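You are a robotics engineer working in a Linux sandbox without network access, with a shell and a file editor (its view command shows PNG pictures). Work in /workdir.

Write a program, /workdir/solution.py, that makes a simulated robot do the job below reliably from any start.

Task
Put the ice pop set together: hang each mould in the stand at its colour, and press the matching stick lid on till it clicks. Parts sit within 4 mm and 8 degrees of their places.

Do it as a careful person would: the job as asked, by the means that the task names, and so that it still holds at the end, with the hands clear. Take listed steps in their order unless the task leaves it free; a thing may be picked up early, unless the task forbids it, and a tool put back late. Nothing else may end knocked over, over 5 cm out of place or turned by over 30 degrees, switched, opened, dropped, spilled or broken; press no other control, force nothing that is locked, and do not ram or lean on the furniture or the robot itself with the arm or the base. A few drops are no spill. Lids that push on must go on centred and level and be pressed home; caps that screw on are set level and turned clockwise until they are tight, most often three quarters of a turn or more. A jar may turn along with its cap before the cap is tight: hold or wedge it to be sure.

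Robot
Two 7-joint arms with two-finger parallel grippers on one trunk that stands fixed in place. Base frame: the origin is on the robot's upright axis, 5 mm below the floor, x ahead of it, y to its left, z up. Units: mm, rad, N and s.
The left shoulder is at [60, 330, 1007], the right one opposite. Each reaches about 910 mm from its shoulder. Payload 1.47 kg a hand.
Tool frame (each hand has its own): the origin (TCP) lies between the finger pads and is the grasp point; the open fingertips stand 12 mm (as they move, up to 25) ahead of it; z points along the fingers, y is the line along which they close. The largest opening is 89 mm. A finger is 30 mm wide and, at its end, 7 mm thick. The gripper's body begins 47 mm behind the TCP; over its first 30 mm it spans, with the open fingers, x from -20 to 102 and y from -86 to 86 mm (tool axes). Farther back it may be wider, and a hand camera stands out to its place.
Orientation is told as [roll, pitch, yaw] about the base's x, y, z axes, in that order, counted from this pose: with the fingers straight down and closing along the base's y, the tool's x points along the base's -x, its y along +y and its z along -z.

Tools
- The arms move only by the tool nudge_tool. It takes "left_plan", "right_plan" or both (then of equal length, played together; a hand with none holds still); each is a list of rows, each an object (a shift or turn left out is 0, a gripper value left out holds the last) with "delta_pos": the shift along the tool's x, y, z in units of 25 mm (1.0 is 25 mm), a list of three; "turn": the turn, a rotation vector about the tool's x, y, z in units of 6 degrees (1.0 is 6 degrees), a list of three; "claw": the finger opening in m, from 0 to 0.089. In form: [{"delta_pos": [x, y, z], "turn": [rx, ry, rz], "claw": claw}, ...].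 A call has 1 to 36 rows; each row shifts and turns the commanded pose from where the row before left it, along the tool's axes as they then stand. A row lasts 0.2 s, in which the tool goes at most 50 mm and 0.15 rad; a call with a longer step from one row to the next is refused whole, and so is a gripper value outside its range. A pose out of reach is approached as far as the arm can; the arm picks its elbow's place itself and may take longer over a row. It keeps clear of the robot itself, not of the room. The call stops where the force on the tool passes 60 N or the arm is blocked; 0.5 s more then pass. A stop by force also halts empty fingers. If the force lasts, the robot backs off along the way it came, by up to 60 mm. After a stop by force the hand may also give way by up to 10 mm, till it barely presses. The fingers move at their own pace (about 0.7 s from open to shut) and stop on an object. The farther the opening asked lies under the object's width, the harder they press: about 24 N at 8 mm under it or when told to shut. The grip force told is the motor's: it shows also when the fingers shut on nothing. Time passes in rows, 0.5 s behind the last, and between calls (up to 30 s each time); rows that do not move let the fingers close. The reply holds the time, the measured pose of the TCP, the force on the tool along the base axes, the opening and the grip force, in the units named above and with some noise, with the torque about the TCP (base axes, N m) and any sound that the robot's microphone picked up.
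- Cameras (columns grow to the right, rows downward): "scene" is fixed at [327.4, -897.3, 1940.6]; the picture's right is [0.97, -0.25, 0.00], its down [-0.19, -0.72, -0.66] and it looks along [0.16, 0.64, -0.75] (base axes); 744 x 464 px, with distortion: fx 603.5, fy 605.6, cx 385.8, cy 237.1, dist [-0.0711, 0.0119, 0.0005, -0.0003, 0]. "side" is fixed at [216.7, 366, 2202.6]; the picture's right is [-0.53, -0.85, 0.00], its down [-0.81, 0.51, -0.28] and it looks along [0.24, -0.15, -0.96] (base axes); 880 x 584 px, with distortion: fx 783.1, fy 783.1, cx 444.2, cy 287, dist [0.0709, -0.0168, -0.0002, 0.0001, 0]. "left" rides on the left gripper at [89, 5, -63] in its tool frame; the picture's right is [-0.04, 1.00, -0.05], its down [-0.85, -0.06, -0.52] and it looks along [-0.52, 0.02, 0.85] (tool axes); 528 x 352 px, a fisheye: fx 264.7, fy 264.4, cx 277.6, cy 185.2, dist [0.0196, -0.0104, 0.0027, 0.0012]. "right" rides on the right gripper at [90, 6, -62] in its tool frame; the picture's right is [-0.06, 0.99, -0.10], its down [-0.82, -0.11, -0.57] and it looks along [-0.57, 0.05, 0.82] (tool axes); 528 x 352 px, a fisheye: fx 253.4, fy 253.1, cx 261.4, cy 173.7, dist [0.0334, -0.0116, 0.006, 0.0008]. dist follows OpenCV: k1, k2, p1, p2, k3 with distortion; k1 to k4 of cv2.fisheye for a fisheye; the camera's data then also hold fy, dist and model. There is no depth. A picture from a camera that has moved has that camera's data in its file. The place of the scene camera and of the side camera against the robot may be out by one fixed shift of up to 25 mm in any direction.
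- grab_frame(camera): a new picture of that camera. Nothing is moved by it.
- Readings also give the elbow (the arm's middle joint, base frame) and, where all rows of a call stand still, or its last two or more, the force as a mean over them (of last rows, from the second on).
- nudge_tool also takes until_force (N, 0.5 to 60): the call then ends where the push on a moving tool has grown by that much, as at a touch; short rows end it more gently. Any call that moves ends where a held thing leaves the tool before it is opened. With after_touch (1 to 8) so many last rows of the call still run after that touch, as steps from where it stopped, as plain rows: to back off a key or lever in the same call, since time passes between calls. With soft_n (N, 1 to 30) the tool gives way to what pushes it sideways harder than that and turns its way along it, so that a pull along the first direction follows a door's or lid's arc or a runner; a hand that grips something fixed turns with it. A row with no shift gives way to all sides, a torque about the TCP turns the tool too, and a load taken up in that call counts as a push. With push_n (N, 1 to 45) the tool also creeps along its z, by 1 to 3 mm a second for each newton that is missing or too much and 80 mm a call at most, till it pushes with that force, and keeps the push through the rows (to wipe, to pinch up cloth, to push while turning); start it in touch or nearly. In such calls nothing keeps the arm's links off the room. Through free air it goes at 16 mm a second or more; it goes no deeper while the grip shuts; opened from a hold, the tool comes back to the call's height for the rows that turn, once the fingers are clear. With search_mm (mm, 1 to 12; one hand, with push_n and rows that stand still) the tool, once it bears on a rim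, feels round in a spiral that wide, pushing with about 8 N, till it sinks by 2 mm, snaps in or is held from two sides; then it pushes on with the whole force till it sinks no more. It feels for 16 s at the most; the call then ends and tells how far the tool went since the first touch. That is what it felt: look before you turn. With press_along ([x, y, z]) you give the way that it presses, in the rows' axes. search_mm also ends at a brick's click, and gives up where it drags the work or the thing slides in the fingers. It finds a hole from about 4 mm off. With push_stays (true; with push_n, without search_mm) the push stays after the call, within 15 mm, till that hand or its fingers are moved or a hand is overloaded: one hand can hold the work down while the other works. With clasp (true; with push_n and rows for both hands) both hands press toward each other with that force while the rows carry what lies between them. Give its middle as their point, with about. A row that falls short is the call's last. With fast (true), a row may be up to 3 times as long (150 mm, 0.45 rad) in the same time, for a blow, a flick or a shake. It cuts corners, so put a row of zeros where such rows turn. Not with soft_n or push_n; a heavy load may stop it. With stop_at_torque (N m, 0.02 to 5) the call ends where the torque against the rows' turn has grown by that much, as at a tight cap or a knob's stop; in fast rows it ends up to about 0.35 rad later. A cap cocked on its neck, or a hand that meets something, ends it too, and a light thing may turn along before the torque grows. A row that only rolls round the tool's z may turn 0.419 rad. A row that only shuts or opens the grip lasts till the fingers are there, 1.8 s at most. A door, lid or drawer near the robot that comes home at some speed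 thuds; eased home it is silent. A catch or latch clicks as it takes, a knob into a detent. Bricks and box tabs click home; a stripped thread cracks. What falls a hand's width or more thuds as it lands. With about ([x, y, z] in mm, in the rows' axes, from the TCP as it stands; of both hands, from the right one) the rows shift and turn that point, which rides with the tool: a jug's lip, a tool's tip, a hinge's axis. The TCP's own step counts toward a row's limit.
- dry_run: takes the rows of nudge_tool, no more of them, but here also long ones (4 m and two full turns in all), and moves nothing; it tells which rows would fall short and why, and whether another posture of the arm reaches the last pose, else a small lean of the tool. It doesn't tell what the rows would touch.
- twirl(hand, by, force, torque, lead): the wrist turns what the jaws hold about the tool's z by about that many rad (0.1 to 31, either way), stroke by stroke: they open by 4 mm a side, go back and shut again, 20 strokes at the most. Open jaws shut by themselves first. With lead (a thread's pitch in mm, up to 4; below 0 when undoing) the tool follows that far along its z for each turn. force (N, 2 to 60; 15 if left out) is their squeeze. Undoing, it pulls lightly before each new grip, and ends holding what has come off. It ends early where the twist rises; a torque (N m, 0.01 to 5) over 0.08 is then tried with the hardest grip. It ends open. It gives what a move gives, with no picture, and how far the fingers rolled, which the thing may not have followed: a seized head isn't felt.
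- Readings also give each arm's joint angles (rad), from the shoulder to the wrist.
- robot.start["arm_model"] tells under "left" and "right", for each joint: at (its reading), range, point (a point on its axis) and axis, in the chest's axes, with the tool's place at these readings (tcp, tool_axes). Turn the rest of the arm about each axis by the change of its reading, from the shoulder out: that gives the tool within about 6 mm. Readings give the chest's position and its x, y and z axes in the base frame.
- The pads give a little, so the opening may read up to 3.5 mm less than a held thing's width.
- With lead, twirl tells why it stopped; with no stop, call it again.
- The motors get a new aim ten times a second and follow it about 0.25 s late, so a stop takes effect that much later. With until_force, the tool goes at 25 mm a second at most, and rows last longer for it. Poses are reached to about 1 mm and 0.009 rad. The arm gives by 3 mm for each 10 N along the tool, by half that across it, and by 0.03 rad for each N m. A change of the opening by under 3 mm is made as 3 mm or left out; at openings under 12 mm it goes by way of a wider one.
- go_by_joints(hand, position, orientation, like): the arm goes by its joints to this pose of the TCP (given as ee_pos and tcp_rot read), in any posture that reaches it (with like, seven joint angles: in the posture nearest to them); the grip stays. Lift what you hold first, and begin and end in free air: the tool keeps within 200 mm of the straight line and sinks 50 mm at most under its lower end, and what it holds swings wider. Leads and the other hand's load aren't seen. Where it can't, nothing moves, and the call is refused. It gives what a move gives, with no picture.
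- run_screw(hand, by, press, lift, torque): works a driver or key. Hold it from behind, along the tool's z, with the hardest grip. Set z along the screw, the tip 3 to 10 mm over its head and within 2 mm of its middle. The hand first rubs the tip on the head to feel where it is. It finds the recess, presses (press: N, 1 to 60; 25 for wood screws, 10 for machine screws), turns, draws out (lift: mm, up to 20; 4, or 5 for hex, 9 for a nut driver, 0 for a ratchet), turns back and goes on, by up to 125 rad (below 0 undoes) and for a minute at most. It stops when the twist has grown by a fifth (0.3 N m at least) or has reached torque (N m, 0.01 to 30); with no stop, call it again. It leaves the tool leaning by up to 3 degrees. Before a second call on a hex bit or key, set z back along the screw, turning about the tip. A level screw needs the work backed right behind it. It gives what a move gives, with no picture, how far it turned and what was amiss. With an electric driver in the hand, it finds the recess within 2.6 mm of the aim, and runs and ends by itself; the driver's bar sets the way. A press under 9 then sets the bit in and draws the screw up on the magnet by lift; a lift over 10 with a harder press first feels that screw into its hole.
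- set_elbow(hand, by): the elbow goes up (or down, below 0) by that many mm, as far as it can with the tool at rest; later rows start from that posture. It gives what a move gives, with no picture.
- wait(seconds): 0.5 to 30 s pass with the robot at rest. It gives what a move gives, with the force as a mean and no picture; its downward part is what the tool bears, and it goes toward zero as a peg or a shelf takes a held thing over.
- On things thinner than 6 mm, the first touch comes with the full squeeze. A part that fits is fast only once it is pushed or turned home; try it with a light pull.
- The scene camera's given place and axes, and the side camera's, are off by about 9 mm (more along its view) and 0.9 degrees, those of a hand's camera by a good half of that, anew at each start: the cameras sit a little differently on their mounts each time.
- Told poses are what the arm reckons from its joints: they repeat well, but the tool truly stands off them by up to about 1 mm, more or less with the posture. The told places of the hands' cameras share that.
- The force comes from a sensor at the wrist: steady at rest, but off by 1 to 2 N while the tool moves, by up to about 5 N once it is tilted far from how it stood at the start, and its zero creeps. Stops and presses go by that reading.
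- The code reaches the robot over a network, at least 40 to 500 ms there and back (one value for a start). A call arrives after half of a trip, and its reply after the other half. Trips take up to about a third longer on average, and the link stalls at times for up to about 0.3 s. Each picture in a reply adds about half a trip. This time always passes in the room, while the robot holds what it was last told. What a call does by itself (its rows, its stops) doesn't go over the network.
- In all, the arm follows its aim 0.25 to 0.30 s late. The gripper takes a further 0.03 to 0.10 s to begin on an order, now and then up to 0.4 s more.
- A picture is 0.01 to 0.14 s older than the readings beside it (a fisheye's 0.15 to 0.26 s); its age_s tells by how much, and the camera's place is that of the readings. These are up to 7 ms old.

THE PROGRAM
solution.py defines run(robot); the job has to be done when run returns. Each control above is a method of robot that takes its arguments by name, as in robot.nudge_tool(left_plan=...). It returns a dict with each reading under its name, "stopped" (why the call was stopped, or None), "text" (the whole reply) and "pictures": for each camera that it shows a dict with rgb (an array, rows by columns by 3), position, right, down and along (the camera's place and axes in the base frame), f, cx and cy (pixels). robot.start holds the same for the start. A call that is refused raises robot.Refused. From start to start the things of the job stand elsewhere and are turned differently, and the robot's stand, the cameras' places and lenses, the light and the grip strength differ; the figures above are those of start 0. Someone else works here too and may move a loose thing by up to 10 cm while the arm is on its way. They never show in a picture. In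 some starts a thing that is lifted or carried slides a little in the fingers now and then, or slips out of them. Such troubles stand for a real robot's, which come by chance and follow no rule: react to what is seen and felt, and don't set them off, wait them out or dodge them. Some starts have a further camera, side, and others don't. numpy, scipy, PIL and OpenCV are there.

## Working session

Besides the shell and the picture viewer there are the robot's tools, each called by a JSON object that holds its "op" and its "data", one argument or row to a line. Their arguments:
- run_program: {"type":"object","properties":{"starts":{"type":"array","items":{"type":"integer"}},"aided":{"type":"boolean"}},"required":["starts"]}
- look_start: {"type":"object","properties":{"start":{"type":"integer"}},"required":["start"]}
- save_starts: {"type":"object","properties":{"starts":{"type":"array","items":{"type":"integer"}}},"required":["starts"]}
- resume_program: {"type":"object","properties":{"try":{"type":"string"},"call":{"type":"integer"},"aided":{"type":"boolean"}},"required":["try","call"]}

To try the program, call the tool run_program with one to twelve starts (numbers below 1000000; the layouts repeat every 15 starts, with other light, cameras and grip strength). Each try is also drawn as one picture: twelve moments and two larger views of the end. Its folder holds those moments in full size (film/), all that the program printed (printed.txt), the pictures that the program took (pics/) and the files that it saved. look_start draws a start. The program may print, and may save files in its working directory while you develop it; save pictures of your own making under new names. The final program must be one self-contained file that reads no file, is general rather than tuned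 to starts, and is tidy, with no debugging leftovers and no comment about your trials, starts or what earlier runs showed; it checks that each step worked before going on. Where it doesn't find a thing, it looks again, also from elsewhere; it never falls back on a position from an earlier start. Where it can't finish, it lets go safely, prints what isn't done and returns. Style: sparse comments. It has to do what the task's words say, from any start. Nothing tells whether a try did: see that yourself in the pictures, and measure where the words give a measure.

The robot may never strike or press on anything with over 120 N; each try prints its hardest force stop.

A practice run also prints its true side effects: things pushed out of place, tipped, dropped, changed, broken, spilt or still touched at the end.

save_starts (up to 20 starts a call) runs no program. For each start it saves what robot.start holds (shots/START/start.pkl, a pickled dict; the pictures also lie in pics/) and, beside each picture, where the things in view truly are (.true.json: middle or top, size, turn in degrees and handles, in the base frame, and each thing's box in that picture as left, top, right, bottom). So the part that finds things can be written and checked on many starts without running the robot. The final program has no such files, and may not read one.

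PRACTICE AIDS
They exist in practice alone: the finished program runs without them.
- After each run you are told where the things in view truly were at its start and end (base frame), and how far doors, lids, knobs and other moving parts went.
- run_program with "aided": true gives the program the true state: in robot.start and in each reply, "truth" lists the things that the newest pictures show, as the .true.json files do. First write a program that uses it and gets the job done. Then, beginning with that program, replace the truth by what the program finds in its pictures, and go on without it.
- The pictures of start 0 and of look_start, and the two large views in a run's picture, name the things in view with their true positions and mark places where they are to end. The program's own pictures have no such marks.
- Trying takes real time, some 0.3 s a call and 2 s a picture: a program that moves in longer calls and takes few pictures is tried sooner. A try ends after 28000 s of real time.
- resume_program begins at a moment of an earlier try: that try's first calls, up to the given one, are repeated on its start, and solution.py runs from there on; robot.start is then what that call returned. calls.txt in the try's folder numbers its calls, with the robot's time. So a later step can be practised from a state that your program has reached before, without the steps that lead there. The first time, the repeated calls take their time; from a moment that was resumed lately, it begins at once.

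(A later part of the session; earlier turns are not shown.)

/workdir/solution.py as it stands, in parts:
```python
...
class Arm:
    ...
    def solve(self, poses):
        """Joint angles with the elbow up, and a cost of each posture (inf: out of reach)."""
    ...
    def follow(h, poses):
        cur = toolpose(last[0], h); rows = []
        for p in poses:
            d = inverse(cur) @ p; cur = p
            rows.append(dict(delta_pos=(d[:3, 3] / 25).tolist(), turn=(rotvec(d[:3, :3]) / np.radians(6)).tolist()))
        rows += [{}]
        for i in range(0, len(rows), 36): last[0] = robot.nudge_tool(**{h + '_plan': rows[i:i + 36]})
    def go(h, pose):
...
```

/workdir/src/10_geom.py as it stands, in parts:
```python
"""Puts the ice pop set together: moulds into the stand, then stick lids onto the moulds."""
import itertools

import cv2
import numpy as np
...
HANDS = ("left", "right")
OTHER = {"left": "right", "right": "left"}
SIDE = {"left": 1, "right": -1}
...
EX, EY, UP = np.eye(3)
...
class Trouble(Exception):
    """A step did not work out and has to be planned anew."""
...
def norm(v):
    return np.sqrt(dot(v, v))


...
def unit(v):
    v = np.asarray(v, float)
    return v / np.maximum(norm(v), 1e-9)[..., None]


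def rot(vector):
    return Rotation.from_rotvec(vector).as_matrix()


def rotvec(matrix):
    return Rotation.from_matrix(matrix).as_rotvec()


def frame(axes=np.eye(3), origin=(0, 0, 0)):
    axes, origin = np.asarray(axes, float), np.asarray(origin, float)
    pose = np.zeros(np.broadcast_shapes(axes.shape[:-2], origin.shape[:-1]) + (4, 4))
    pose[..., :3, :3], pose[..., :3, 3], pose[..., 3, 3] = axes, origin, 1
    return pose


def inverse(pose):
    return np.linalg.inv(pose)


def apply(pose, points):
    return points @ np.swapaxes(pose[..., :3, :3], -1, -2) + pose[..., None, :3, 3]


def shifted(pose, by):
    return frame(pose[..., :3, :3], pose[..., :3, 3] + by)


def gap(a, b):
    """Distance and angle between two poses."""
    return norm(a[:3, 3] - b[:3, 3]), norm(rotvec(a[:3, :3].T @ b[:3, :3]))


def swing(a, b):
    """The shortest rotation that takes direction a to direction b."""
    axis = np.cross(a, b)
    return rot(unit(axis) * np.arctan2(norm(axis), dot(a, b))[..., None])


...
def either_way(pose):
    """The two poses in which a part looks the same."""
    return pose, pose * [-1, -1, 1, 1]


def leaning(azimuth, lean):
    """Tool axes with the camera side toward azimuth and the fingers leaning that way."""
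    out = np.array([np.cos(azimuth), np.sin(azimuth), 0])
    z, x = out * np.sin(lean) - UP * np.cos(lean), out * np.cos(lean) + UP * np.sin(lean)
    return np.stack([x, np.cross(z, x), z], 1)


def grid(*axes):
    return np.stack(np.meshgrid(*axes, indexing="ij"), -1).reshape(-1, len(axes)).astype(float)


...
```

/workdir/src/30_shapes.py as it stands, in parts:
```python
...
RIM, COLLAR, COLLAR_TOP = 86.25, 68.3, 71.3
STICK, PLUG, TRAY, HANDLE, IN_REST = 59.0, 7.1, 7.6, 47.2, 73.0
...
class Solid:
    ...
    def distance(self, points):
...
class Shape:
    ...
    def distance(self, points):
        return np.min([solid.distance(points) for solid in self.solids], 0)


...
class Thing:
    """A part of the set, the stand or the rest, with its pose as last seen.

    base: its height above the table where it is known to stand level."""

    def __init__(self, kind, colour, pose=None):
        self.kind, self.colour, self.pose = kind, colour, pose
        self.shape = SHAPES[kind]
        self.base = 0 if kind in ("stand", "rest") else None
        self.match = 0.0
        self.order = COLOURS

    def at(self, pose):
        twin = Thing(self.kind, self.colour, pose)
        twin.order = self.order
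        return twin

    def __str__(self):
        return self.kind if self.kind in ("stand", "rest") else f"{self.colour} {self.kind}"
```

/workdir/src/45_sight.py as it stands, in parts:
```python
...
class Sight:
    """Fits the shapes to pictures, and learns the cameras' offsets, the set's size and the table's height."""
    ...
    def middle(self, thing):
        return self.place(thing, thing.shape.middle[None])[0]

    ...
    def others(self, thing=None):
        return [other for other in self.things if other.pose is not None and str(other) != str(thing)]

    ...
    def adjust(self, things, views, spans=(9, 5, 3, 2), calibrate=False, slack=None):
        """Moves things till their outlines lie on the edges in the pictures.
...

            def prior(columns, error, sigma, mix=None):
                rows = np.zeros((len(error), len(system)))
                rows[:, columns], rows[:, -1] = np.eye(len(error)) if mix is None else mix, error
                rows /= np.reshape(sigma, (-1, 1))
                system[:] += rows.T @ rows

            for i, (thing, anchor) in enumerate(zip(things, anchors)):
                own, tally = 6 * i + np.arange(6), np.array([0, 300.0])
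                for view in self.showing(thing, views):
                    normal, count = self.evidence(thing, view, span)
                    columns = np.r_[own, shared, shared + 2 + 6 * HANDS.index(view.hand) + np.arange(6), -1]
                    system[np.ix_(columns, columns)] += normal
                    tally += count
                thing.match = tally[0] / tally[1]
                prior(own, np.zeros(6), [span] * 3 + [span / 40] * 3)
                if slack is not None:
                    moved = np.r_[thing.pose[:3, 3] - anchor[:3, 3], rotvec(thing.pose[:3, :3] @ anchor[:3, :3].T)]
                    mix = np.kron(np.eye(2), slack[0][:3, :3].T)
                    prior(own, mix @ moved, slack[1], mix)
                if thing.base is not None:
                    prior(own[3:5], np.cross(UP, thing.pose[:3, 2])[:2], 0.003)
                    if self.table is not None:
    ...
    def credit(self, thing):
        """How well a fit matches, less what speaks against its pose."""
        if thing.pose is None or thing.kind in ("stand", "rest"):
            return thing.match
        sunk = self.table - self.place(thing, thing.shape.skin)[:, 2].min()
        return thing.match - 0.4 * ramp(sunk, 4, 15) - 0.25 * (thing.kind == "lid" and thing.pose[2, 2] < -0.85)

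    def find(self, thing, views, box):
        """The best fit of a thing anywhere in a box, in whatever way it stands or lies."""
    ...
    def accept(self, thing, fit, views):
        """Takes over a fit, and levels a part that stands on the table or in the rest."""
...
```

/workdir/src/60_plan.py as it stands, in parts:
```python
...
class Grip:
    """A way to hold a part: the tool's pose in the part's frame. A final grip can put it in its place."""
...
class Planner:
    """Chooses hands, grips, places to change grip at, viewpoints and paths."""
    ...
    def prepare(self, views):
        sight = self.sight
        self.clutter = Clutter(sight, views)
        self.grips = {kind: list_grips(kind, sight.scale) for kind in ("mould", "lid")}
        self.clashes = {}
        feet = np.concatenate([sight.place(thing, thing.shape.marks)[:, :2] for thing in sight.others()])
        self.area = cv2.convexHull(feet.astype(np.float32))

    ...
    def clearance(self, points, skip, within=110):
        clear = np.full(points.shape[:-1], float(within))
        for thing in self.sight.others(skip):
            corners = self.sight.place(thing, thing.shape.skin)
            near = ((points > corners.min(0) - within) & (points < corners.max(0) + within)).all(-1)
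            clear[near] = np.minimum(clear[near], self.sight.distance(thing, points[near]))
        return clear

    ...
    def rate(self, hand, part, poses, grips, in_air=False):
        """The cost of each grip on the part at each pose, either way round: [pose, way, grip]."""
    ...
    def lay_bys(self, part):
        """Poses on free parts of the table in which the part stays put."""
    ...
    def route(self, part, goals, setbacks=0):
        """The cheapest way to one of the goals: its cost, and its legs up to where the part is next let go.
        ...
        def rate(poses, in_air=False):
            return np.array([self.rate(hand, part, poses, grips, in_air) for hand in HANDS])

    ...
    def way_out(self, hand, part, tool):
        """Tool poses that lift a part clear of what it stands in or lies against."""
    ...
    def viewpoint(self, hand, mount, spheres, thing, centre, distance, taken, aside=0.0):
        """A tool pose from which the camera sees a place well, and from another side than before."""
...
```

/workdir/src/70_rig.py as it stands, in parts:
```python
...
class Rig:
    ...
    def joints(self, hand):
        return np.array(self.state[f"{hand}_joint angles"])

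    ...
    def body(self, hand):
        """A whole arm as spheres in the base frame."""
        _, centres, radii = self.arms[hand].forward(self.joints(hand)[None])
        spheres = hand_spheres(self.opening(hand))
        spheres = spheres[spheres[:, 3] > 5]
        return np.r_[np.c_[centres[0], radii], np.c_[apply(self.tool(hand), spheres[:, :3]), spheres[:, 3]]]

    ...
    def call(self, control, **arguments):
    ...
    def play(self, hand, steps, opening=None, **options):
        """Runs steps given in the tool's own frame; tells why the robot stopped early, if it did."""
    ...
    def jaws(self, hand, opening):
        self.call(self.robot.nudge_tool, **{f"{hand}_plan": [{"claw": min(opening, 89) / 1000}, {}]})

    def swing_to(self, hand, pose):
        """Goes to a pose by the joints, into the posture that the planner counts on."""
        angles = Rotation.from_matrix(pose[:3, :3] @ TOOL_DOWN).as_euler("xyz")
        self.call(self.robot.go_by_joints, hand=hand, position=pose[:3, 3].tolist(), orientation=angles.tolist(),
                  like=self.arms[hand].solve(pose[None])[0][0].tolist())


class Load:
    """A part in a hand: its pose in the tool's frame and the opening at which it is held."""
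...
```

```bash
cd /workdir && cat > src/80_job.py <<'E'
# ---------------------------------------------------------------- the job

WORKSPACE = (380, -720, 710), (1050, 750, 880)
# for the left hand, mirrored for the right: camera place, point looked at, bearing of the camera side
SURVEY = (((560, 330, 1230), (600, 300), 0), ((450, 60, 1200), (680, 180), -135), ((730, 50, 1190), (780, 150), -70),
          ((830, 330, 1220), (800, 300), 0), ((710, 600, 1190), (760, 420), 60), ((460, 620, 1200), (680, 400), 110))
SURE, LIKELY = 0.7, 0.52
ATTEMPTS, HARDEST_PRESS = 6, 50


class Job:
    def __init__(self, robot):
        self.sight = Sight()
        self.rig = Rig(robot, self.sight)
        self.planner = Planner(self.sight, self.rig.arms)
        self.parts = self.sight.things[2:]
        self.placed, self.pressed = set(), set()
        self.setbacks = dict.fromkeys(self.parts, 0)

    # -------- moving through free air

    def travel(self, hand, target, opening=None):
        rig = self.rig
        for _ in range(3):
            load = rig.loads[hand].part if hand in rig.loads else None
            spheres = rig.spheres(hand, max(opening or 0, rig.opening(hand)))
            path = self.planner.path(hand, rig.joints(hand), target, spheres, load, rig.body(OTHER[hand]))
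            stopped = rig.follow(hand, path, opening=opening)
            if stopped and "force" in stopped:
                break
            if np.all(gap(rig.tool(hand), target) < np.array([6, 0.05])):
                return
            if rig.tool(hand)[2, 3] > 1050 and not load:
                rig.swing_to(hand, rig.tool(hand))
            else:
                rig.call(rig.robot.set_elbow, hand=hand, by=80)
        raise Trouble(f"the {hand} hand did not get where it was sent")

    def park(self, hand):
        pose = frame(leaning(0.6 * SIDE[hand], 0), (420, 570 * SIDE[hand], 1140))
        if gap(self.rig.tool(hand), pose)[0] > 40:
            self.travel(hand, pose)

    def make_room(self, hand):
        if OTHER[hand] not in self.rig.loads:
            self.park(OTHER[hand])

    # -------- looking

    def picture(self, hand):
        """A view in which the hand's own load counts as part of the hand."""
        view = self.rig.view(hand)
        if hand in self.rig.loads:
            view.open &= ~ndimage.maximum_filter(self.sight.covered([self.rig.loads[hand].part], view), 15)
        return view

    def sweep(self):
        views = []
        for hand in HANDS:
            mount, mirror = self.rig.mounts[hand], np.array([1, SIDE[hand], 1])
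            self.park(OTHER[hand])
            for eye, aim, side in SURVEY:
                axes = leaning(np.radians(side) * SIDE[hand], 0)
                axes = swing(axes @ mount[:3, 2], unit((np.r_[aim, 745] - eye) * mirror)) @ axes
                with suppress(Trouble):
                    self.travel(hand, frame(axes, eye * mirror - axes @ mount[:3, 3]), None if hand in self.rig.loads else 89)
                views.append(self.picture(hand))
        return views

    def look(self, hand, thing, centre, distance, asides, views=()):
        """Adds pictures of a place to the views, each from another side."""
        rig, views = self.rig, list(views)
        self.make_room(hand)
        for aside in asides:
            opening = None if hand in rig.loads else 60
            pose = self.planner.viewpoint(hand, rig.mounts[hand], rig.spheres(hand, opening), thing, centre, distance,
                                          [view.eye for view in views], aside)
            self.travel(hand, pose, opening)
            views.append(self.picture(hand))
        return views

    def nearest_hand(self, point):
        return min(self.rig.loads or HANDS, key=lambda hand: norm(point - self.rig.arms[hand].shoulder))

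    def survey(self):
        sight, rig = self.sight, self.rig
        for hand in HANDS:
            rig.follow(hand, [shifted(rig.tool(hand), (1160 - rig.tool(hand)[2, 3]) * UP)])
        for hand in sorted(HANDS, key=lambda hand: -SIDE[hand] * rig.tool(hand)[1, 3]):
            rig.swing_to(hand, frame(leaning(0.3 * SIDE[hand], 0), (440, 450 * SIDE[hand], 1160)))
        for _ in range(3):
            views = self.sweep()
            stand = sight.find(sight.stand, views, WORKSPACE)
            if stand.match > 0.4:
                break
        else:
            raise Trouble("the stand is nowhere to be seen")
        sight.accept(sight.stand, stand, views)
        sight.table = stand.pose[2, 3]
        for things in ([sight.rest, *sight.moulds.values()], sight.things, sight.things):
            sight.adjust(sight.others(), views, (8, 6, 4, 3, 2), calibrate=True)
            for thing in things:
                if thing.pose is None:
                    fit = sight.find(thing, views, WORKSPACE)
                    if sight.credit(fit) > 0.45:
                        sight.accept(thing, fit, views)
        self.planner.prepare(views)
        for hand in reversed(HANDS):
            shoulder = rig.arms[hand].shoulder
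            thing = min(sight.others(), key=lambda t: max(norm(sight.middle(t) - shoulder), 850) - 100 * t.match - 90 * (t is sight.stand))
            views += self.look(hand, thing, sight.middle(thing), 230, (0.6, -0.6, 0))
        sight.adjust(sight.others(), views, (5, 4, 3, 2, 2), calibrate=True)

    def locate(self, thing, again=True):
        """Looks for a thing where it was last seen, then round about there, then all over the table."""
        sight, fit = self.sight, thing.at(None)
        if thing.pose is not None:
            centre = sight.middle(thing)
            centre[2] = centre[2] if centre[2] < sight.table + 110 else sight.table + 30
            hand = self.nearest_hand(centre)

            def box(reach):
                return (*(centre[:2] - reach), sight.table), (*(centre[:2] + reach), sight.table + 150)

            views = self.look(hand, thing, centre, 190 + thing.shape.radius / 2, (0, 0))
            fit = thing.at(thing.pose)
            sight.adjust([fit], views, (7, 4, 3, 2))
            if fit.match < SURE:
                views = self.look(hand, thing, centre, 260, (0,), views)
                fit = max(fit, sight.find(thing, views, box(150)), key=sight.credit)
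            if sight.credit(fit) > LIKELY:
                return self.note(thing, fit, views)
            if again:
                views = self.look(hand, thing, centre, 420, (0, 0, 0, 0))
                fit = sight.find(thing, views, box(300))
        if again and sight.credit(fit) < LIKELY:
            views = self.sweep()
            fit = max(fit, sight.find(thing, views, WORKSPACE), key=sight.credit)
        if not again or fit.pose is None:
            raise Trouble(f"the {thing} is nowhere to be seen")
        self.note(thing, fit, views)
        return self.locate(thing, again=False)

    def note(self, thing, fit, views):
        self.sight.accept(thing, fit, views)
        for part in self.placed:
            part.pose = self.planner.goal(part)

    def confirm(self, thing, views):
        """Tells whether a thing is still where it was, and refines its pose."""
        fit = thing.at(thing.pose)
        fit.base = thing.base
        self.sight.adjust([fit], views, (4, 3, 2), slack=(frame(), [0.7] * 3 + [0.7 / thing.shape.radius] * 3))
        if fit.share > 0.5:
            self.note(thing, fit, [])
        return fit.share > 0.5

    def inspect(self, hand, views=()):
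        """Measures how the load sits in the fingers."""
        rig, sight = self.rig, self.sight
        load, tool, views = rig.loads[hand], rig.tool(hand), [rig.view(hand), *views]
        pads = frame(origin=(0, 0, 15))
        slides = grid([0, -12, 12], [0], [0, -12, 12], [0, -0.35, 0.35])
        best = load.part.at(None)
        for x, y, z, turn in slides[np.argsort(norm(slides * [1, 1, 1, 40]))]:
            fit = load.part.at(tool @ pads @ frame(rot(turn * EY), (x, y, z)) @ inverse(pads) @ load.pose)
            sight.adjust([fit], views, (8, 6, 4, 3, 2, 1.5), slack=(tool, [8, 3, 8, 0.06, 0.25, 0.05]))
            best = max(best, fit, key=lambda twin: twin.match)
            if best.share > 0.75 and best.match > LIKELY:
                break
        if best.share < 0.5:
            raise Trouble(f"the {load.part} cannot be made out in the {hand} hand")
        load.pose, load.part.pose = inverse(tool) @ best.pose, best.pose
        return views[0]

    # -------- handling parts

    def grasp(self, hand, part, grip, turn):
        rig = self.rig
        giver = OTHER[hand] if OTHER[hand] in rig.loads else None
        self.make_room(hand)
        self.travel(hand, backed(part.pose @ turn @ grip.pose, 50), grip.opening)
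        view = rig.view(hand)
        if giver:
            self.inspect(giver, [view])
        elif not self.confirm(part, [view]):
            return False
        tool = part.pose @ turn @ grip.pose
        rig.follow(hand, [backed(tool, 42)])
        if rig.follow(hand, [tool], pace=0.12, until_force=6) and gap(rig.tool(hand), tool)[0] > 5:
            rig.follow(hand, [backed(tool, 50)], pace=0.5)
            raise Trouble(f"the fingers met something on their way to the {part}")
        rig.jaws(hand, 0)
        if not -4.5 < rig.opening(hand) - grip.width < 3.5:
            self.let_go(hand, max(grip.opening, rig.opening(hand) + 8))
            raise Trouble(f"the fingers did not close on the {part} as they should")
        part.base = None
        rig.loads[hand] = Load(part, inverse(rig.tool(hand)) @ part.pose @ turn, rig.opening(hand))
        if giver:
            self.let_go(giver)
            self.park(giver)
        else:
            self.lift(hand)
        return True

    def lift(self, hand):
        rig = self.rig
        part = rig.loads[hand].part
        part.pose = rig.tool(hand) @ rig.loads[hand].pose
        way = self.planner.way_out(hand, part, rig.tool(hand))
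        if rig.follow(hand, way, pace=0.3, until_force=9) and rig.follow(hand, way[1:], pace=0.3, until_force=9):
            self.let_go(hand)
            raise Trouble(f"the {part} is caught on something")

    def let_go(self, hand, opening=None):
        rig = self.rig
        rig.loads.pop(hand, None)
        rig.jaws(hand, opening or rig.opening(hand) + PLAY - 3)
        rig.follow(hand, [shifted(backed(rig.tool(hand), 52), 12 * UP)], pace=0.4)

    def carry(self, hand, pose):
        self.travel(hand, pose @ inverse(self.rig.loads[hand].pose))

    def steer(self, hand, pose, **options):
        return self.rig.follow(hand, [pose @ inverse(self.rig.loads[hand].pose)], **options)

    def set_down(self, hand, pose):
        self.carry(hand, shifted(pose, 35 * UP))
        with suppress(Trouble):
            self.inspect(hand)
        self.steer(hand, shifted(pose, 15 * UP), pace=0.3, until_force=5)
        self.steer(hand, shifted(pose, -2 * UP), pace=0.05, until_force=3)
        self.let_go(hand)

    def set_down_anywhere(self, hand):
        """Puts a load on the table as nearly as the grip allows in a pose in which it stays put."""
        load, planner = self.rig.loads[hand], self.planner
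        grip, poses = Grip(inverse(load.pose), load.width), planner.lay_bys(load.part)
        for tilt, roll in ((0, 0), (0, 90), (31 if load.part.kind == "lid" else 85, 0), (85, 90)):
            turned = poses @ frame(rot(np.radians(tilt) * EY) @ rot(np.radians(roll) * UP))
            lowest = apply(turned[0], load.part.shape.skin * self.sight.scale)[:, 2].min()
            turned = shifted(turned, (self.sight.table - lowest) * UP)
            costs = planner.rate(hand, load.part, turned, [grip])[..., 0]
            if costs.min() < 12:
                spot, way = np.unravel_index(costs.argmin(), costs.shape)
                return self.set_down(hand, either_way(turned[spot])[way])
        spot = poses[norm(poses[:, :3, 3] - self.rig.arms[hand].shoulder).argmin(), :3, 3]
        self.carry(hand, frame(load.part.pose[:3, :3], spot + 130 * UP))
        self.steer(hand, shifted(load.part.pose, -150 * UP), pace=0.12, until_force=4)
        return self.let_go(hand)

    def line_up(self, hand, height):
        """Holds the load level and centred at a height over its place; gives that place, or None if the stand has moved."""
        part = self.rig.loads[hand].part
        for _ in range(4):
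            if not self.confirm(self.sight.stand, [self.inspect(hand)]):
                return None
            goal = min(either_way(self.planner.goal(part)), key=lambda pose: gap(pose, part.pose)[1])
            grip = Grip(inverse(self.rig.loads[hand].pose), self.rig.opening(hand))
            if self.planner.rate(hand, part, shifted(goal, 8 * UP)[None], [grip])[0, 0, 0] > 20:
                raise Trouble(f"the {part} cannot go into its place the way it sits in the fingers")
            off = gap(part.pose, shifted(goal, height * UP))
            self.steer(hand, shifted(goal, height * UP), pace=0.4)
            if off[0] < 5 and off[1] < 0.08:
                return goal
        raise Trouble(f"the {part} does not stay put in the fingers")

    def put_in_place(self, hand, goal):
        part, scale = self.rig.loads[hand].part, self.sight.scale
        entry = scale * (COLLAR if part.kind == "mould" else STICK)
        for _ in range(4):
            self.carry(hand, shifted(goal, (entry + 24) * UP))
            place = self.line_up(hand, entry + 22)
            if place is None:
                self.locate(self.sight.stand)
                goals = np.array(either_way(self.planner.goal(part)))
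                costs = self.planner.rate(hand, part, goals[:1], [Grip(inverse(self.rig.loads[hand].pose), self.rig.opening(hand))])
                if costs.min() > 12:
                    raise Trouble(f"the stand has moved, and the {part} needs another grip")
                goal = goals[costs.argmin()]
            elif (self.hang if part.kind == "mould" else self.press_on)(hand, place):
                self.let_go(hand)
                self.placed.add(part)
                part.pose = place
                return
            else:
                self.steer(hand, shifted(part.pose, (place[2, 3] + entry + 24 - part.pose[2, 3]) * UP), pace=0.3)
        raise Trouble(f"the {part} does not go into its place")

    def hang(self, hand, place):
        part = self.rig.loads[hand].part
        if not self.steer(hand, shifted(place, 8 * UP), pace=0.12, until_force=4):
            self.steer(hand, shifted(place, -3 * UP), pace=0.04, until_force=3)
        return part.pose[2, 3] - place[2, 3] < 25

    def press_on(self, hand, place):
        rig = self.rig
        part, clicks = rig.loads[hand].part, rig.clicks
        if self.steer(hand, shifted(place, 19 * UP), pace=0.12, until_force=4):
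            return False
        place = self.line_up(hand, 18)
        if place is None:
            return False
        unloaded = rig.force(hand)
        self.steer(hand, shifted(place, -4 * UP), pace=0.04, until_force=3)
        axes, pushed, extra = rig.tool(hand)[:3, :3], np.zeros(3), 1
        while pushed[2] > -60 and extra >= 0:
            force = rig.force(hand) - unloaded
            if force[2] > HARDEST_PRESS or (force[2] > 12 and part.pose[2, 3] - place[2, 3] > 8 and rig.clicks == clicks):
                break
            step = np.r_[np.clip(0.2 * force[:2], -1.2, 1.2), -2.0]
            pushed += step
            if rig.play(hand, [frame(origin=step @ axes)]):
                pushed[:] = 0
                break
            extra -= rig.clicks > clicks
        eased = min(max((rig.force(hand) - unloaded)[2], 0) / 1.2, -pushed[2]) / max(-pushed[2], 1)
        for _ in range(5):
            if (rig.force(hand) - unloaded)[2] > 6:
                rig.play(hand, [frame(origin=-0.25 * eased * pushed @ axes)])
        if rig.clicks > clicks:
            self.pressed.add(part)
        return part in self.pressed

    def move(self, part, aside=False):
        """Takes a part to its place, or out of the way, changing grip as often as needed."""
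        for _ in range(5):
            self.locate(part)
            goals = self.planner.lay_bys(part) if aside else self.planner.goal(part)[None]
            cost, legs = self.planner.route(part, goals, self.setbacks[part])
            if cost > 120:
                raise Trouble(f"no hand can get at the {part} and take it to its place")
            for hand, grip, turn, pose, place in legs:
                if not self.grasp(hand, part, grip, turn):
                    break
                self.inspect(hand)
                {"air": self.carry, "table": self.set_down, "goal": self.put_in_place}[place](hand, pose)
            else:
                if aside or part in self.placed:
                    return
        raise Trouble(f"the {part} does not get any nearer to its place")

    # -------- the order of work

    def next_part(self):
        waiting = [part for part in self.parts if part not in self.placed and self.setbacks[part] < ATTEMPTS]
        waiting = ([part for part in waiting if part.kind == "mould"]
                   or [part for part in waiting if self.sight.moulds[part.colour] in self.placed])

        def rank(part):
            if part.pose is None:
                return np.inf
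            reach = min(norm(self.planner.goal(part)[:3, 3] - arm.shoulder) for arm in self.rig.arms.values())
            access = min(self.planner.rate(hand, part, part.pose[None], self.planner.grips[part.kind]).min() for hand in HANDS)
            above = self.planner.clearance(self.sight.place(part, part.shape.skin) + 14 * UP, part).min()
            covered = part.pose[2, 2] < 0.9 and above < 1
            return 300 * (self.setbacks[part] // 2 + covered) + 25 * min(access, 30) - reach

        return min(waiting, key=rank, default=None)

    def clear_place(self, part):
        """Moves any loose part that lies where this one is to go."""
        sight = self.sight
        if part.kind == "mould":
            way_in = sight.place(part.at(self.planner.goal(part)), part.shape.skin) + np.array([0, 70])[:, None, None] * UP
            for other in sight.others(part):
                if other in self.parts and other not in self.placed and sight.distance(other, way_in).min() < 0:
                    self.move(other, aside=True)

    def review(self):
        """Looks at the stand and takes any part that does not sit in its place off the list of those done."""
        sight = self.sight
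        self.locate(sight.stand)
        centre = sight.middle(sight.stand) + 50 * UP
        views = self.look(self.nearest_hand(centre), sight.stand, centre, 260, (0, 0, 0))
        if not self.confirm(sight.stand, views):
            raise Trouble("the stand has moved")
        for part in [part for part in self.parts if part in self.placed]:
            fit = part.at(part.pose)
            sight.adjust([fit], views, (5, 3, 2), slack=(frame(), [1, 1, 3, 0.03, 0.03, 0.05]))
            covered = part.kind == "mould" and sight.lids[part.colour] in self.placed
            if not covered and (fit.share < 0.4 or norm(sight.middle(fit) - sight.middle(part)) > 5):
                print(f"The {part} does not sit in its place.")
                self.placed.discard(part)
                self.pressed.discard(part)
                self.setbacks[part] += 1

    def free_hands(self):
        for _ in range(3):
            for hand in list(self.rig.loads):
                with suppress(Trouble):
                    self.set_down_anywhere(hand)

    def work(self):
        self.survey()
        reviewed = set()
        for _ in range(len(self.parts) * ATTEMPTS):
            part = self.next_part()
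            unchecked = self.placed - reviewed
            try:
                if unchecked and (part is None or part.kind == "lid" and any(p.kind == "mould" for p in unchecked)):
                    part = None
                    self.review()
                    reviewed = set(self.placed)
                elif part is None:
                    return
                else:
                    self.clear_place(part)
                    self.move(part)
            except Trouble as trouble:
                print(f"Setback: {trouble}.")
                if part:
                    self.setbacks[part] += 1
                self.free_hands()

    def finish(self):
        self.free_hands()
        for hand in sorted(HANDS, key=lambda hand: self.rig.tool(hand)[2, 3]):
            with suppress(Trouble):
                self.park(hand)
        left_over = [str(part) for part in self.parts if part not in self.placed]
        print(f"Not done: {', '.join(left_over)}." if left_over else "All moulds hang in the stand with their lids on.")


def run(robot):
    job = Job(robot)
    try:
        job.work()
    except Trouble as trouble:
        print(f"Cannot go on: {trouble}.")
    finally:
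        job.finish()
E
python3 - <<'E'
p='/workdir/src/10_geom.py'; s=open(p).read()
s=s.replace('import itertools\n','import itertools\nfrom contextlib import suppress\n')
s=s.replace('''def gap(''','''def backed(tool, by):
    return shifted(tool, -by * tool[..., :3, 2])


def gap(''')
open(p,'w').write(s)
p='/workdir/src/45_sight.py'; s=open(p).read()
s=s.replace("np.array([0, 300.0])","np.zeros(2)").replace("thing.match = tally[0] / tally[1]","thing.match, thing.share = tally[0] / (tally[1] + 300), (tally[0] + 60) / (tally[1] + 100)")
open(p,'w').write(s)
p='/workdir/src/30_shapes.py'; s=open(p).read()
s=s.replace("self.match = 0.0","self.match = self.share = 0.0").replace('''known to stand level."""''','''known to stand level.
    share: how much of its outline in sight lay on edges; match: the same, but low where little was in sight."""''')
open(p,'w').write(s)
E
cat > dev/rec.py <<'E'


# ======== dev recorder
import pickle, time, traceback
np.set_printoptions(precision=1, suppress=True, linewidth=200)
def _gname(g): return ('F' if abs(g.pose[0,1])>.5 else 'E' if g.final else 'T' if g.width>40 else 'S')+str(int(round(g.lean*np.sign(g.pose[2,0]+1e-6))))
def _tname(t): return {'stand':'mould stand','rest':'wooden lid rest','mould':t.colour+' ice pop mould','lid':t.colour+' stick lid'}[t.kind]
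def run(robot):
    job = Job(robot); rig, S = job.rig, job.sight; pics = []; T = {}; n = [0]
    def say(*a): print(f"[{n[0]} p{len(pics)} t{rig.state['clock']:.0f}]", *a)
    def terr(t):
        if t.pose is None or _tname(t) not in T: return ''
        g=T[_tname(t)]; R=t.pose[:3,:3]; tilt=np.degrees(np.arccos(np.clip(R[2,2],-1,1)))
        yaw=np.degrees(np.arctan2(R[1,0],R[0,0])) if tilt<30 else np.degrees(np.arctan2(-R[0,1],R[1,1]))
        return 'err' + str(np.r_[S.middle(t)-g['centre'],(yaw-g['yaw']+90)%180-90,tilt-g['tilt']])
    def where(t): return 'None' if t.pose is None else f"{S.middle(t)} tilt {np.degrees(np.arccos(np.clip(t.pose[2,2],-1,1))):.0f} m{t.match:.2f}"
    def rel(a, b): d = inverse(a) @ b; return np.r_[d[:3, 3], np.degrees(rotvec(d[:3, :3]))]
    def wrap(obj, name, after, before=None):
        f = getattr(obj, name)
        def g(*a, **k):
            b = before(*a, **k) if before else None
            r = f(*a, **k); after(r, b, *a, **k); return r
        setattr(obj, name, g)
    view0 = rig.view
    def view(hand):
        r = robot.grab_frame(camera=hand); n[0] += 1
        for t in r.get('truth', []): T[t['name']] = t
        p = dict(r['pictures'][hand]); p['rgb'] = cv2.imencode('.png', p['rgb'])[1]
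        pics.append(dict(pic=p, hand=hand, tool=rig.tool(hand), opening=rig.opening(hand), truth=dict(T), call=n[0], cal=(dict(S.offsets), S.scale, S.table),
                         things=[(t.pose, t.order, t.base) for t in S.things], by=traceback.extract_stack()[-2].name))
        return view0(hand, r)
    rig.view = view
    def count(*a, **k): n[0] += 1
    def called(r, b, control, **k):
        if r and 'as much as was asked' not in r: say('STOP', r[:160])
        if 'heard' in rig.state: say('heard', rig.state.pop('heard'))
        if not any('plan' in x for x in k): say('ctl', [x for x in k])
    wrap(rig, 'call', called, count)
    last = {}
    wrap(S, 'adjust', lambda r, b, things, *a, **k: last.update({str(t): t.share for t in things}))
    def surveyed(r, b):
        say('survey scale', round(S.scale * 247, 1), 'table', round(S.table, 1), T.get('mould stand', {}).get('foot_top_z'), *[np.r_[o[:3,3],np.degrees(rotvec(o[:3,:3]))] for o in S.offsets.values()])
        for t in S.things: print('    ', t, where(t), terr(t))
    wrap(job, 'survey', surveyed)
    wrap(job, 'locate', lambda r, b, t, **k: say('locate', t, where(t), terr(t)))
    wrap(job, 'confirm', lambda r, b, t, v: say('confirm', t, r, round(last[str(t)], 2), rel(b, t.pose), terr(t)), lambda t, v: t.pose)
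    wrap(job, 'inspect', lambda r, b, h, v=(): say('inspect', round(last[str(rig.loads[h].part)], 2), rel(b, rig.loads[h].pose), terr(rig.loads[h].part)), lambda h, v=(): rig.loads[h].pose)
    wrap(job.planner, 'route', lambda r, b, t, *a: say('ROUTE', t, round(r[0], 1), [(l[0], _gname(l[1]), l[4]) for l in r[1]]))
    wrap(rig, 'jaws', lambda r, b, h, o: o or say('closed', rig.opening(h), rig.force(h)))
    wrap(job, 'hang', lambda r, b, h, p: say('hang', r, rel(p, rig.loads[h].part.pose), rig.force(h)))
    trace = []
    wrap(rig, 'play', lambda r, b, h, *a, **k: trace.append((rig.tool(h)[:3, 3], rig.force(h), rig.clicks)))
    def pressed(r, b, h, p):
        say('press', r, rel(p, rig.loads[h].part.pose)); dz = rig.loads[h].part.pose[2, 3] - p[2, 3] - rig.tool(h)[2, 3]
        print('      ', ' '.join(f"{x[2]+dz:.1f}:{f[2]:.0f}/{norm(f[:2]):.0f}{'*' * (c > trace[0][2])}" for x, f, c in trace[2:]))
    wrap(job, 'press_on', pressed, lambda *a: trace.clear())
    wrap(job, 'review', lambda r, b: say('review', {str(p)[:2] + p.kind[0]: round(float(last[str(p)]), 2) for p in job.parts if p in b}), lambda: set(job.placed))
    def travelled(r, b, h, t, o=None):
        d = abs(rig.joints(h) - rig.arms[h].solve(t[None])[0][0])
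        if d[3:].max() > 0.7: say('posture off', d)
    wrap(job, 'travel', travelled)
    try:
        job.work()
    except Trouble as trouble:
        print(f"Cannot go on: {trouble}.")
    except Exception:
        print(traceback.format_exc())
    finally:
        pickle.dump(dict(pics=pics, start={k: v for k, v in robot.start.items() if k != 'pictures'}), open('log.pkl', 'wb'))
        job.finish(); say('cpu', round(time.process_time()))
E
cat > dev/build.sh <<'E'
#!/bin/sh
cd /workdir; cat src/*.py > solution.py; [ "$1" = dev ] && cat dev/rec.py >> solution.py; python3 -m py_compile solution.py && wc -l solution.py
E
chmod +x dev/build.sh; dev/build.sh dev
```

```text
1685 solution.py
```

{"op": "run_program", "data": {
  "starts": [111],
  "aided": true
}}

```text
start 111: the program ran to its end; ended at 1112 s after 572 calls; force stops 0; side effects: none; picture: runs/006_start111/film.png
truly, at the start (base frame, mm): mould stand middle [623.0, 19.0, 766.0], turned 90.0 degrees; orange ice pop mould middle [721.0, 176.0, 771.0], turned 95.0 degrees; purple ice pop mould middle [702.0, 288.0, 771.0], turned 12.0 degrees; green ice pop mould middle [836.0, 254.0, 771.0], turned 132.0 degrees; pink ice pop mould middle [553.0, 197.0, 771.0], turned -92.0 degrees; orange stick lid middle [628.0, -269.0, 793.0], turned 93.0 degrees; purple stick lid middle [624.0, -322.0, 793.0], turned -102.0 degrees; green stick lid middle [588.0, -463.0, 744.0], turned -53.0 degrees; pink stick lid middle [631.0, -215.0, 793.0], turned -93.0 degrees; wooden lid rest middle [626.0, -295.0, 761.0], turned -93.0 degrees
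truly, at the end (base frame, mm): mould stand middle [582.0, 238.0, 766.0], turned 97.0 degrees; orange ice pop mould middle [590.0, 159.0, 779.0], turned 97.0 degrees; purple ice pop mould middle [585.0, 212.0, 779.0], turned 97.0 degrees; green ice pop mould middle [579.0, 265.0, 779.0], turned 96.0 degrees; pink ice pop mould middle [573.0, 317.0, 779.0], turned -83.0 degrees; orange stick lid middle [590.0, 159.0, 814.0], turned 94.0 degrees; purple stick lid middle [585.0, 212.0, 814.0], turned -84.0 degrees; green stick lid middle [579.0, 265.0, 814.0], turned 94.0 degrees; pink stick lid middle [573.0, 317.0, 814.0], turned 94.0 degrees
 0.5 -0.  -0.2  0.  -0.1 -0.1] err[-0.5  0.3  1.  -0.4  0.1]
[480 p152 t967] inspect 0.89 [-1.5  0.9  0.2 -0.1  1.  -3.6] err[0.3 1.9 0.9 2.3 1.2]
[480 p152 t967] confirm stand True 0.97 [ 0.4 -0.3 -0.1 -0.   0.   0. ] err[-0.3  0.8  0.9 -0.4  0. ]
[494 p152 t984] heard snap
[499 p152 t990] press True [-1.   0.3  1.2 -0.3  0.2  0.1]
       1.9:1/0 1.7:4/1 1.7:7/1 1.6:11/3 1.4:14/2 1.4:16/3 1.3:18/3 1.1:22/4 1.0:25/4 0.9:28/3 0.7:31/4 0.5:35/4 -0.6:36/3* -0.7:40/3* -0.6:27/1* -0.5:17/2* 0.0:8/0* 1.2:-0/1*
[507 p155 t1006] locate purple lid [654.1 329.7 744.5] tilt 78 m0.83 err[ 0.1 -0.3  0.5  0.1  0.3]
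[507 p155 t1006] ROUTE purple lid 19.3 [('left', 'S-80', 'air'), ('right', 'F30', 'goal')]
[509 p156 t1011] confirm purple lid True 0.96 [ 0.1  0.5  0.5  0.2  0.8 -0.3] err[-0.6 -0.2  0.5 -0.1  1.2]
[512 p156 t1016] closed 11.7 [-0.1 -0.9  2.5]
[514 p157 t1021] inspect 0.94 [ 4.9  0.5  4.5 -0.3 -4.  -0.4] err[-3.8  4.4 -3.7  1.  -2.8]
[518 p159 t1030] inspect 0.97 [-5.  -1.3 -4.   0.8  2.8 -0. ] err[ 0.1  0.1  0.8 10.6 -0.5]
[521 p159 t1036] closed 7.7 [2.  0.3 0.3]
[525 p160 t1042] inspect 0.91 [-0.3 -1.6 -3.2 -4.6  0.6 -0.7] err[-2.4  2.8 -2.1 13.1  2. ]
[527 p161 t1045] inspect 0.96 [ 0.5  0.6  3.4  1.  -2.   1.9] err[-1.2 -0.7  0.6  1.5 -1.6]
[527 p161 t1045] confirm stand True 0.82 [ 0.2  1.2 -0.2 -0.1  0.   0.2] err[-0.5 -0.2  0.7 -0.2  0. ]
[529 p162 t1046] inspect 0.79 [-0.1 -0.  -3.2 -4.4  0.1 -0.2] err[-1.9 -0.6 -2.4  1.6  1.3]
[529 p162 t1046] confirm stand True 0.98 [-0.2 -0.   0.2  0.1  0.   0. ] err[-0.5 -0.3  0.9 -0.2  0. ]
[532 p163 t1051] inspect 0.95 [-0.7 -0.6 -0.5  2.1  0.4 -0.6] err[-2.3 -0.3 -3.8  0.2 -4.8]
[532 p163 t1051] confirm stand True 0.97 [-0.1  0.1  0.1 -0.   0.  -0. ] err[-0.6 -0.5  0.9 -0.2  0. ]
[553 p163 t1075] heard snap
[558 p163 t1081] press True [ 1.1 -0.6 -4.8  0.5  0.  -0.1]
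       -1.3:0/1 -1.4:3/1 -1.4:5/1 -1.5:7/1 -1.6:9/2 -1.6:10/2 -1.6:13/1 -1.6:14/1 -1.6:16/2 -1.6:19/3 -1.6:20/2 -1.6:22/2 -1.9:24/3 -2.2:25/2 -2.7:26/2 -2.9:28/1 -3.2:30/1 -4.0:32/2 -4.2:34/2 -5.3:35/2* -5.4:37/2* -5.4:28/3* -5.3:20/4* -5.1:13/2* -4.8:6/1*
[565 p165 t1096] locate stand [581.1 238.  767.2] tilt 0 m0.92 err[-0.9 -0.   1.2 -0.4  0.1]
[571 p168 t1108] confirm stand True 0.97 [ 0.3 -0.2  0.1  0.1 -0.   0. ] err[-0.6  0.3  1.3 -0.4  0.2]
[571 p168 t1108] review {'orm': 0.73, 'pum': 0.88, 'grm': 0.81, 'pim': 0.86, 'orl': 0.74, 'pul': 0.91, 'grl': 0.94, 'pil': 0.79}
All moulds hang in the stand with their lids on.
[572 p168 t1112] cpu 97
```

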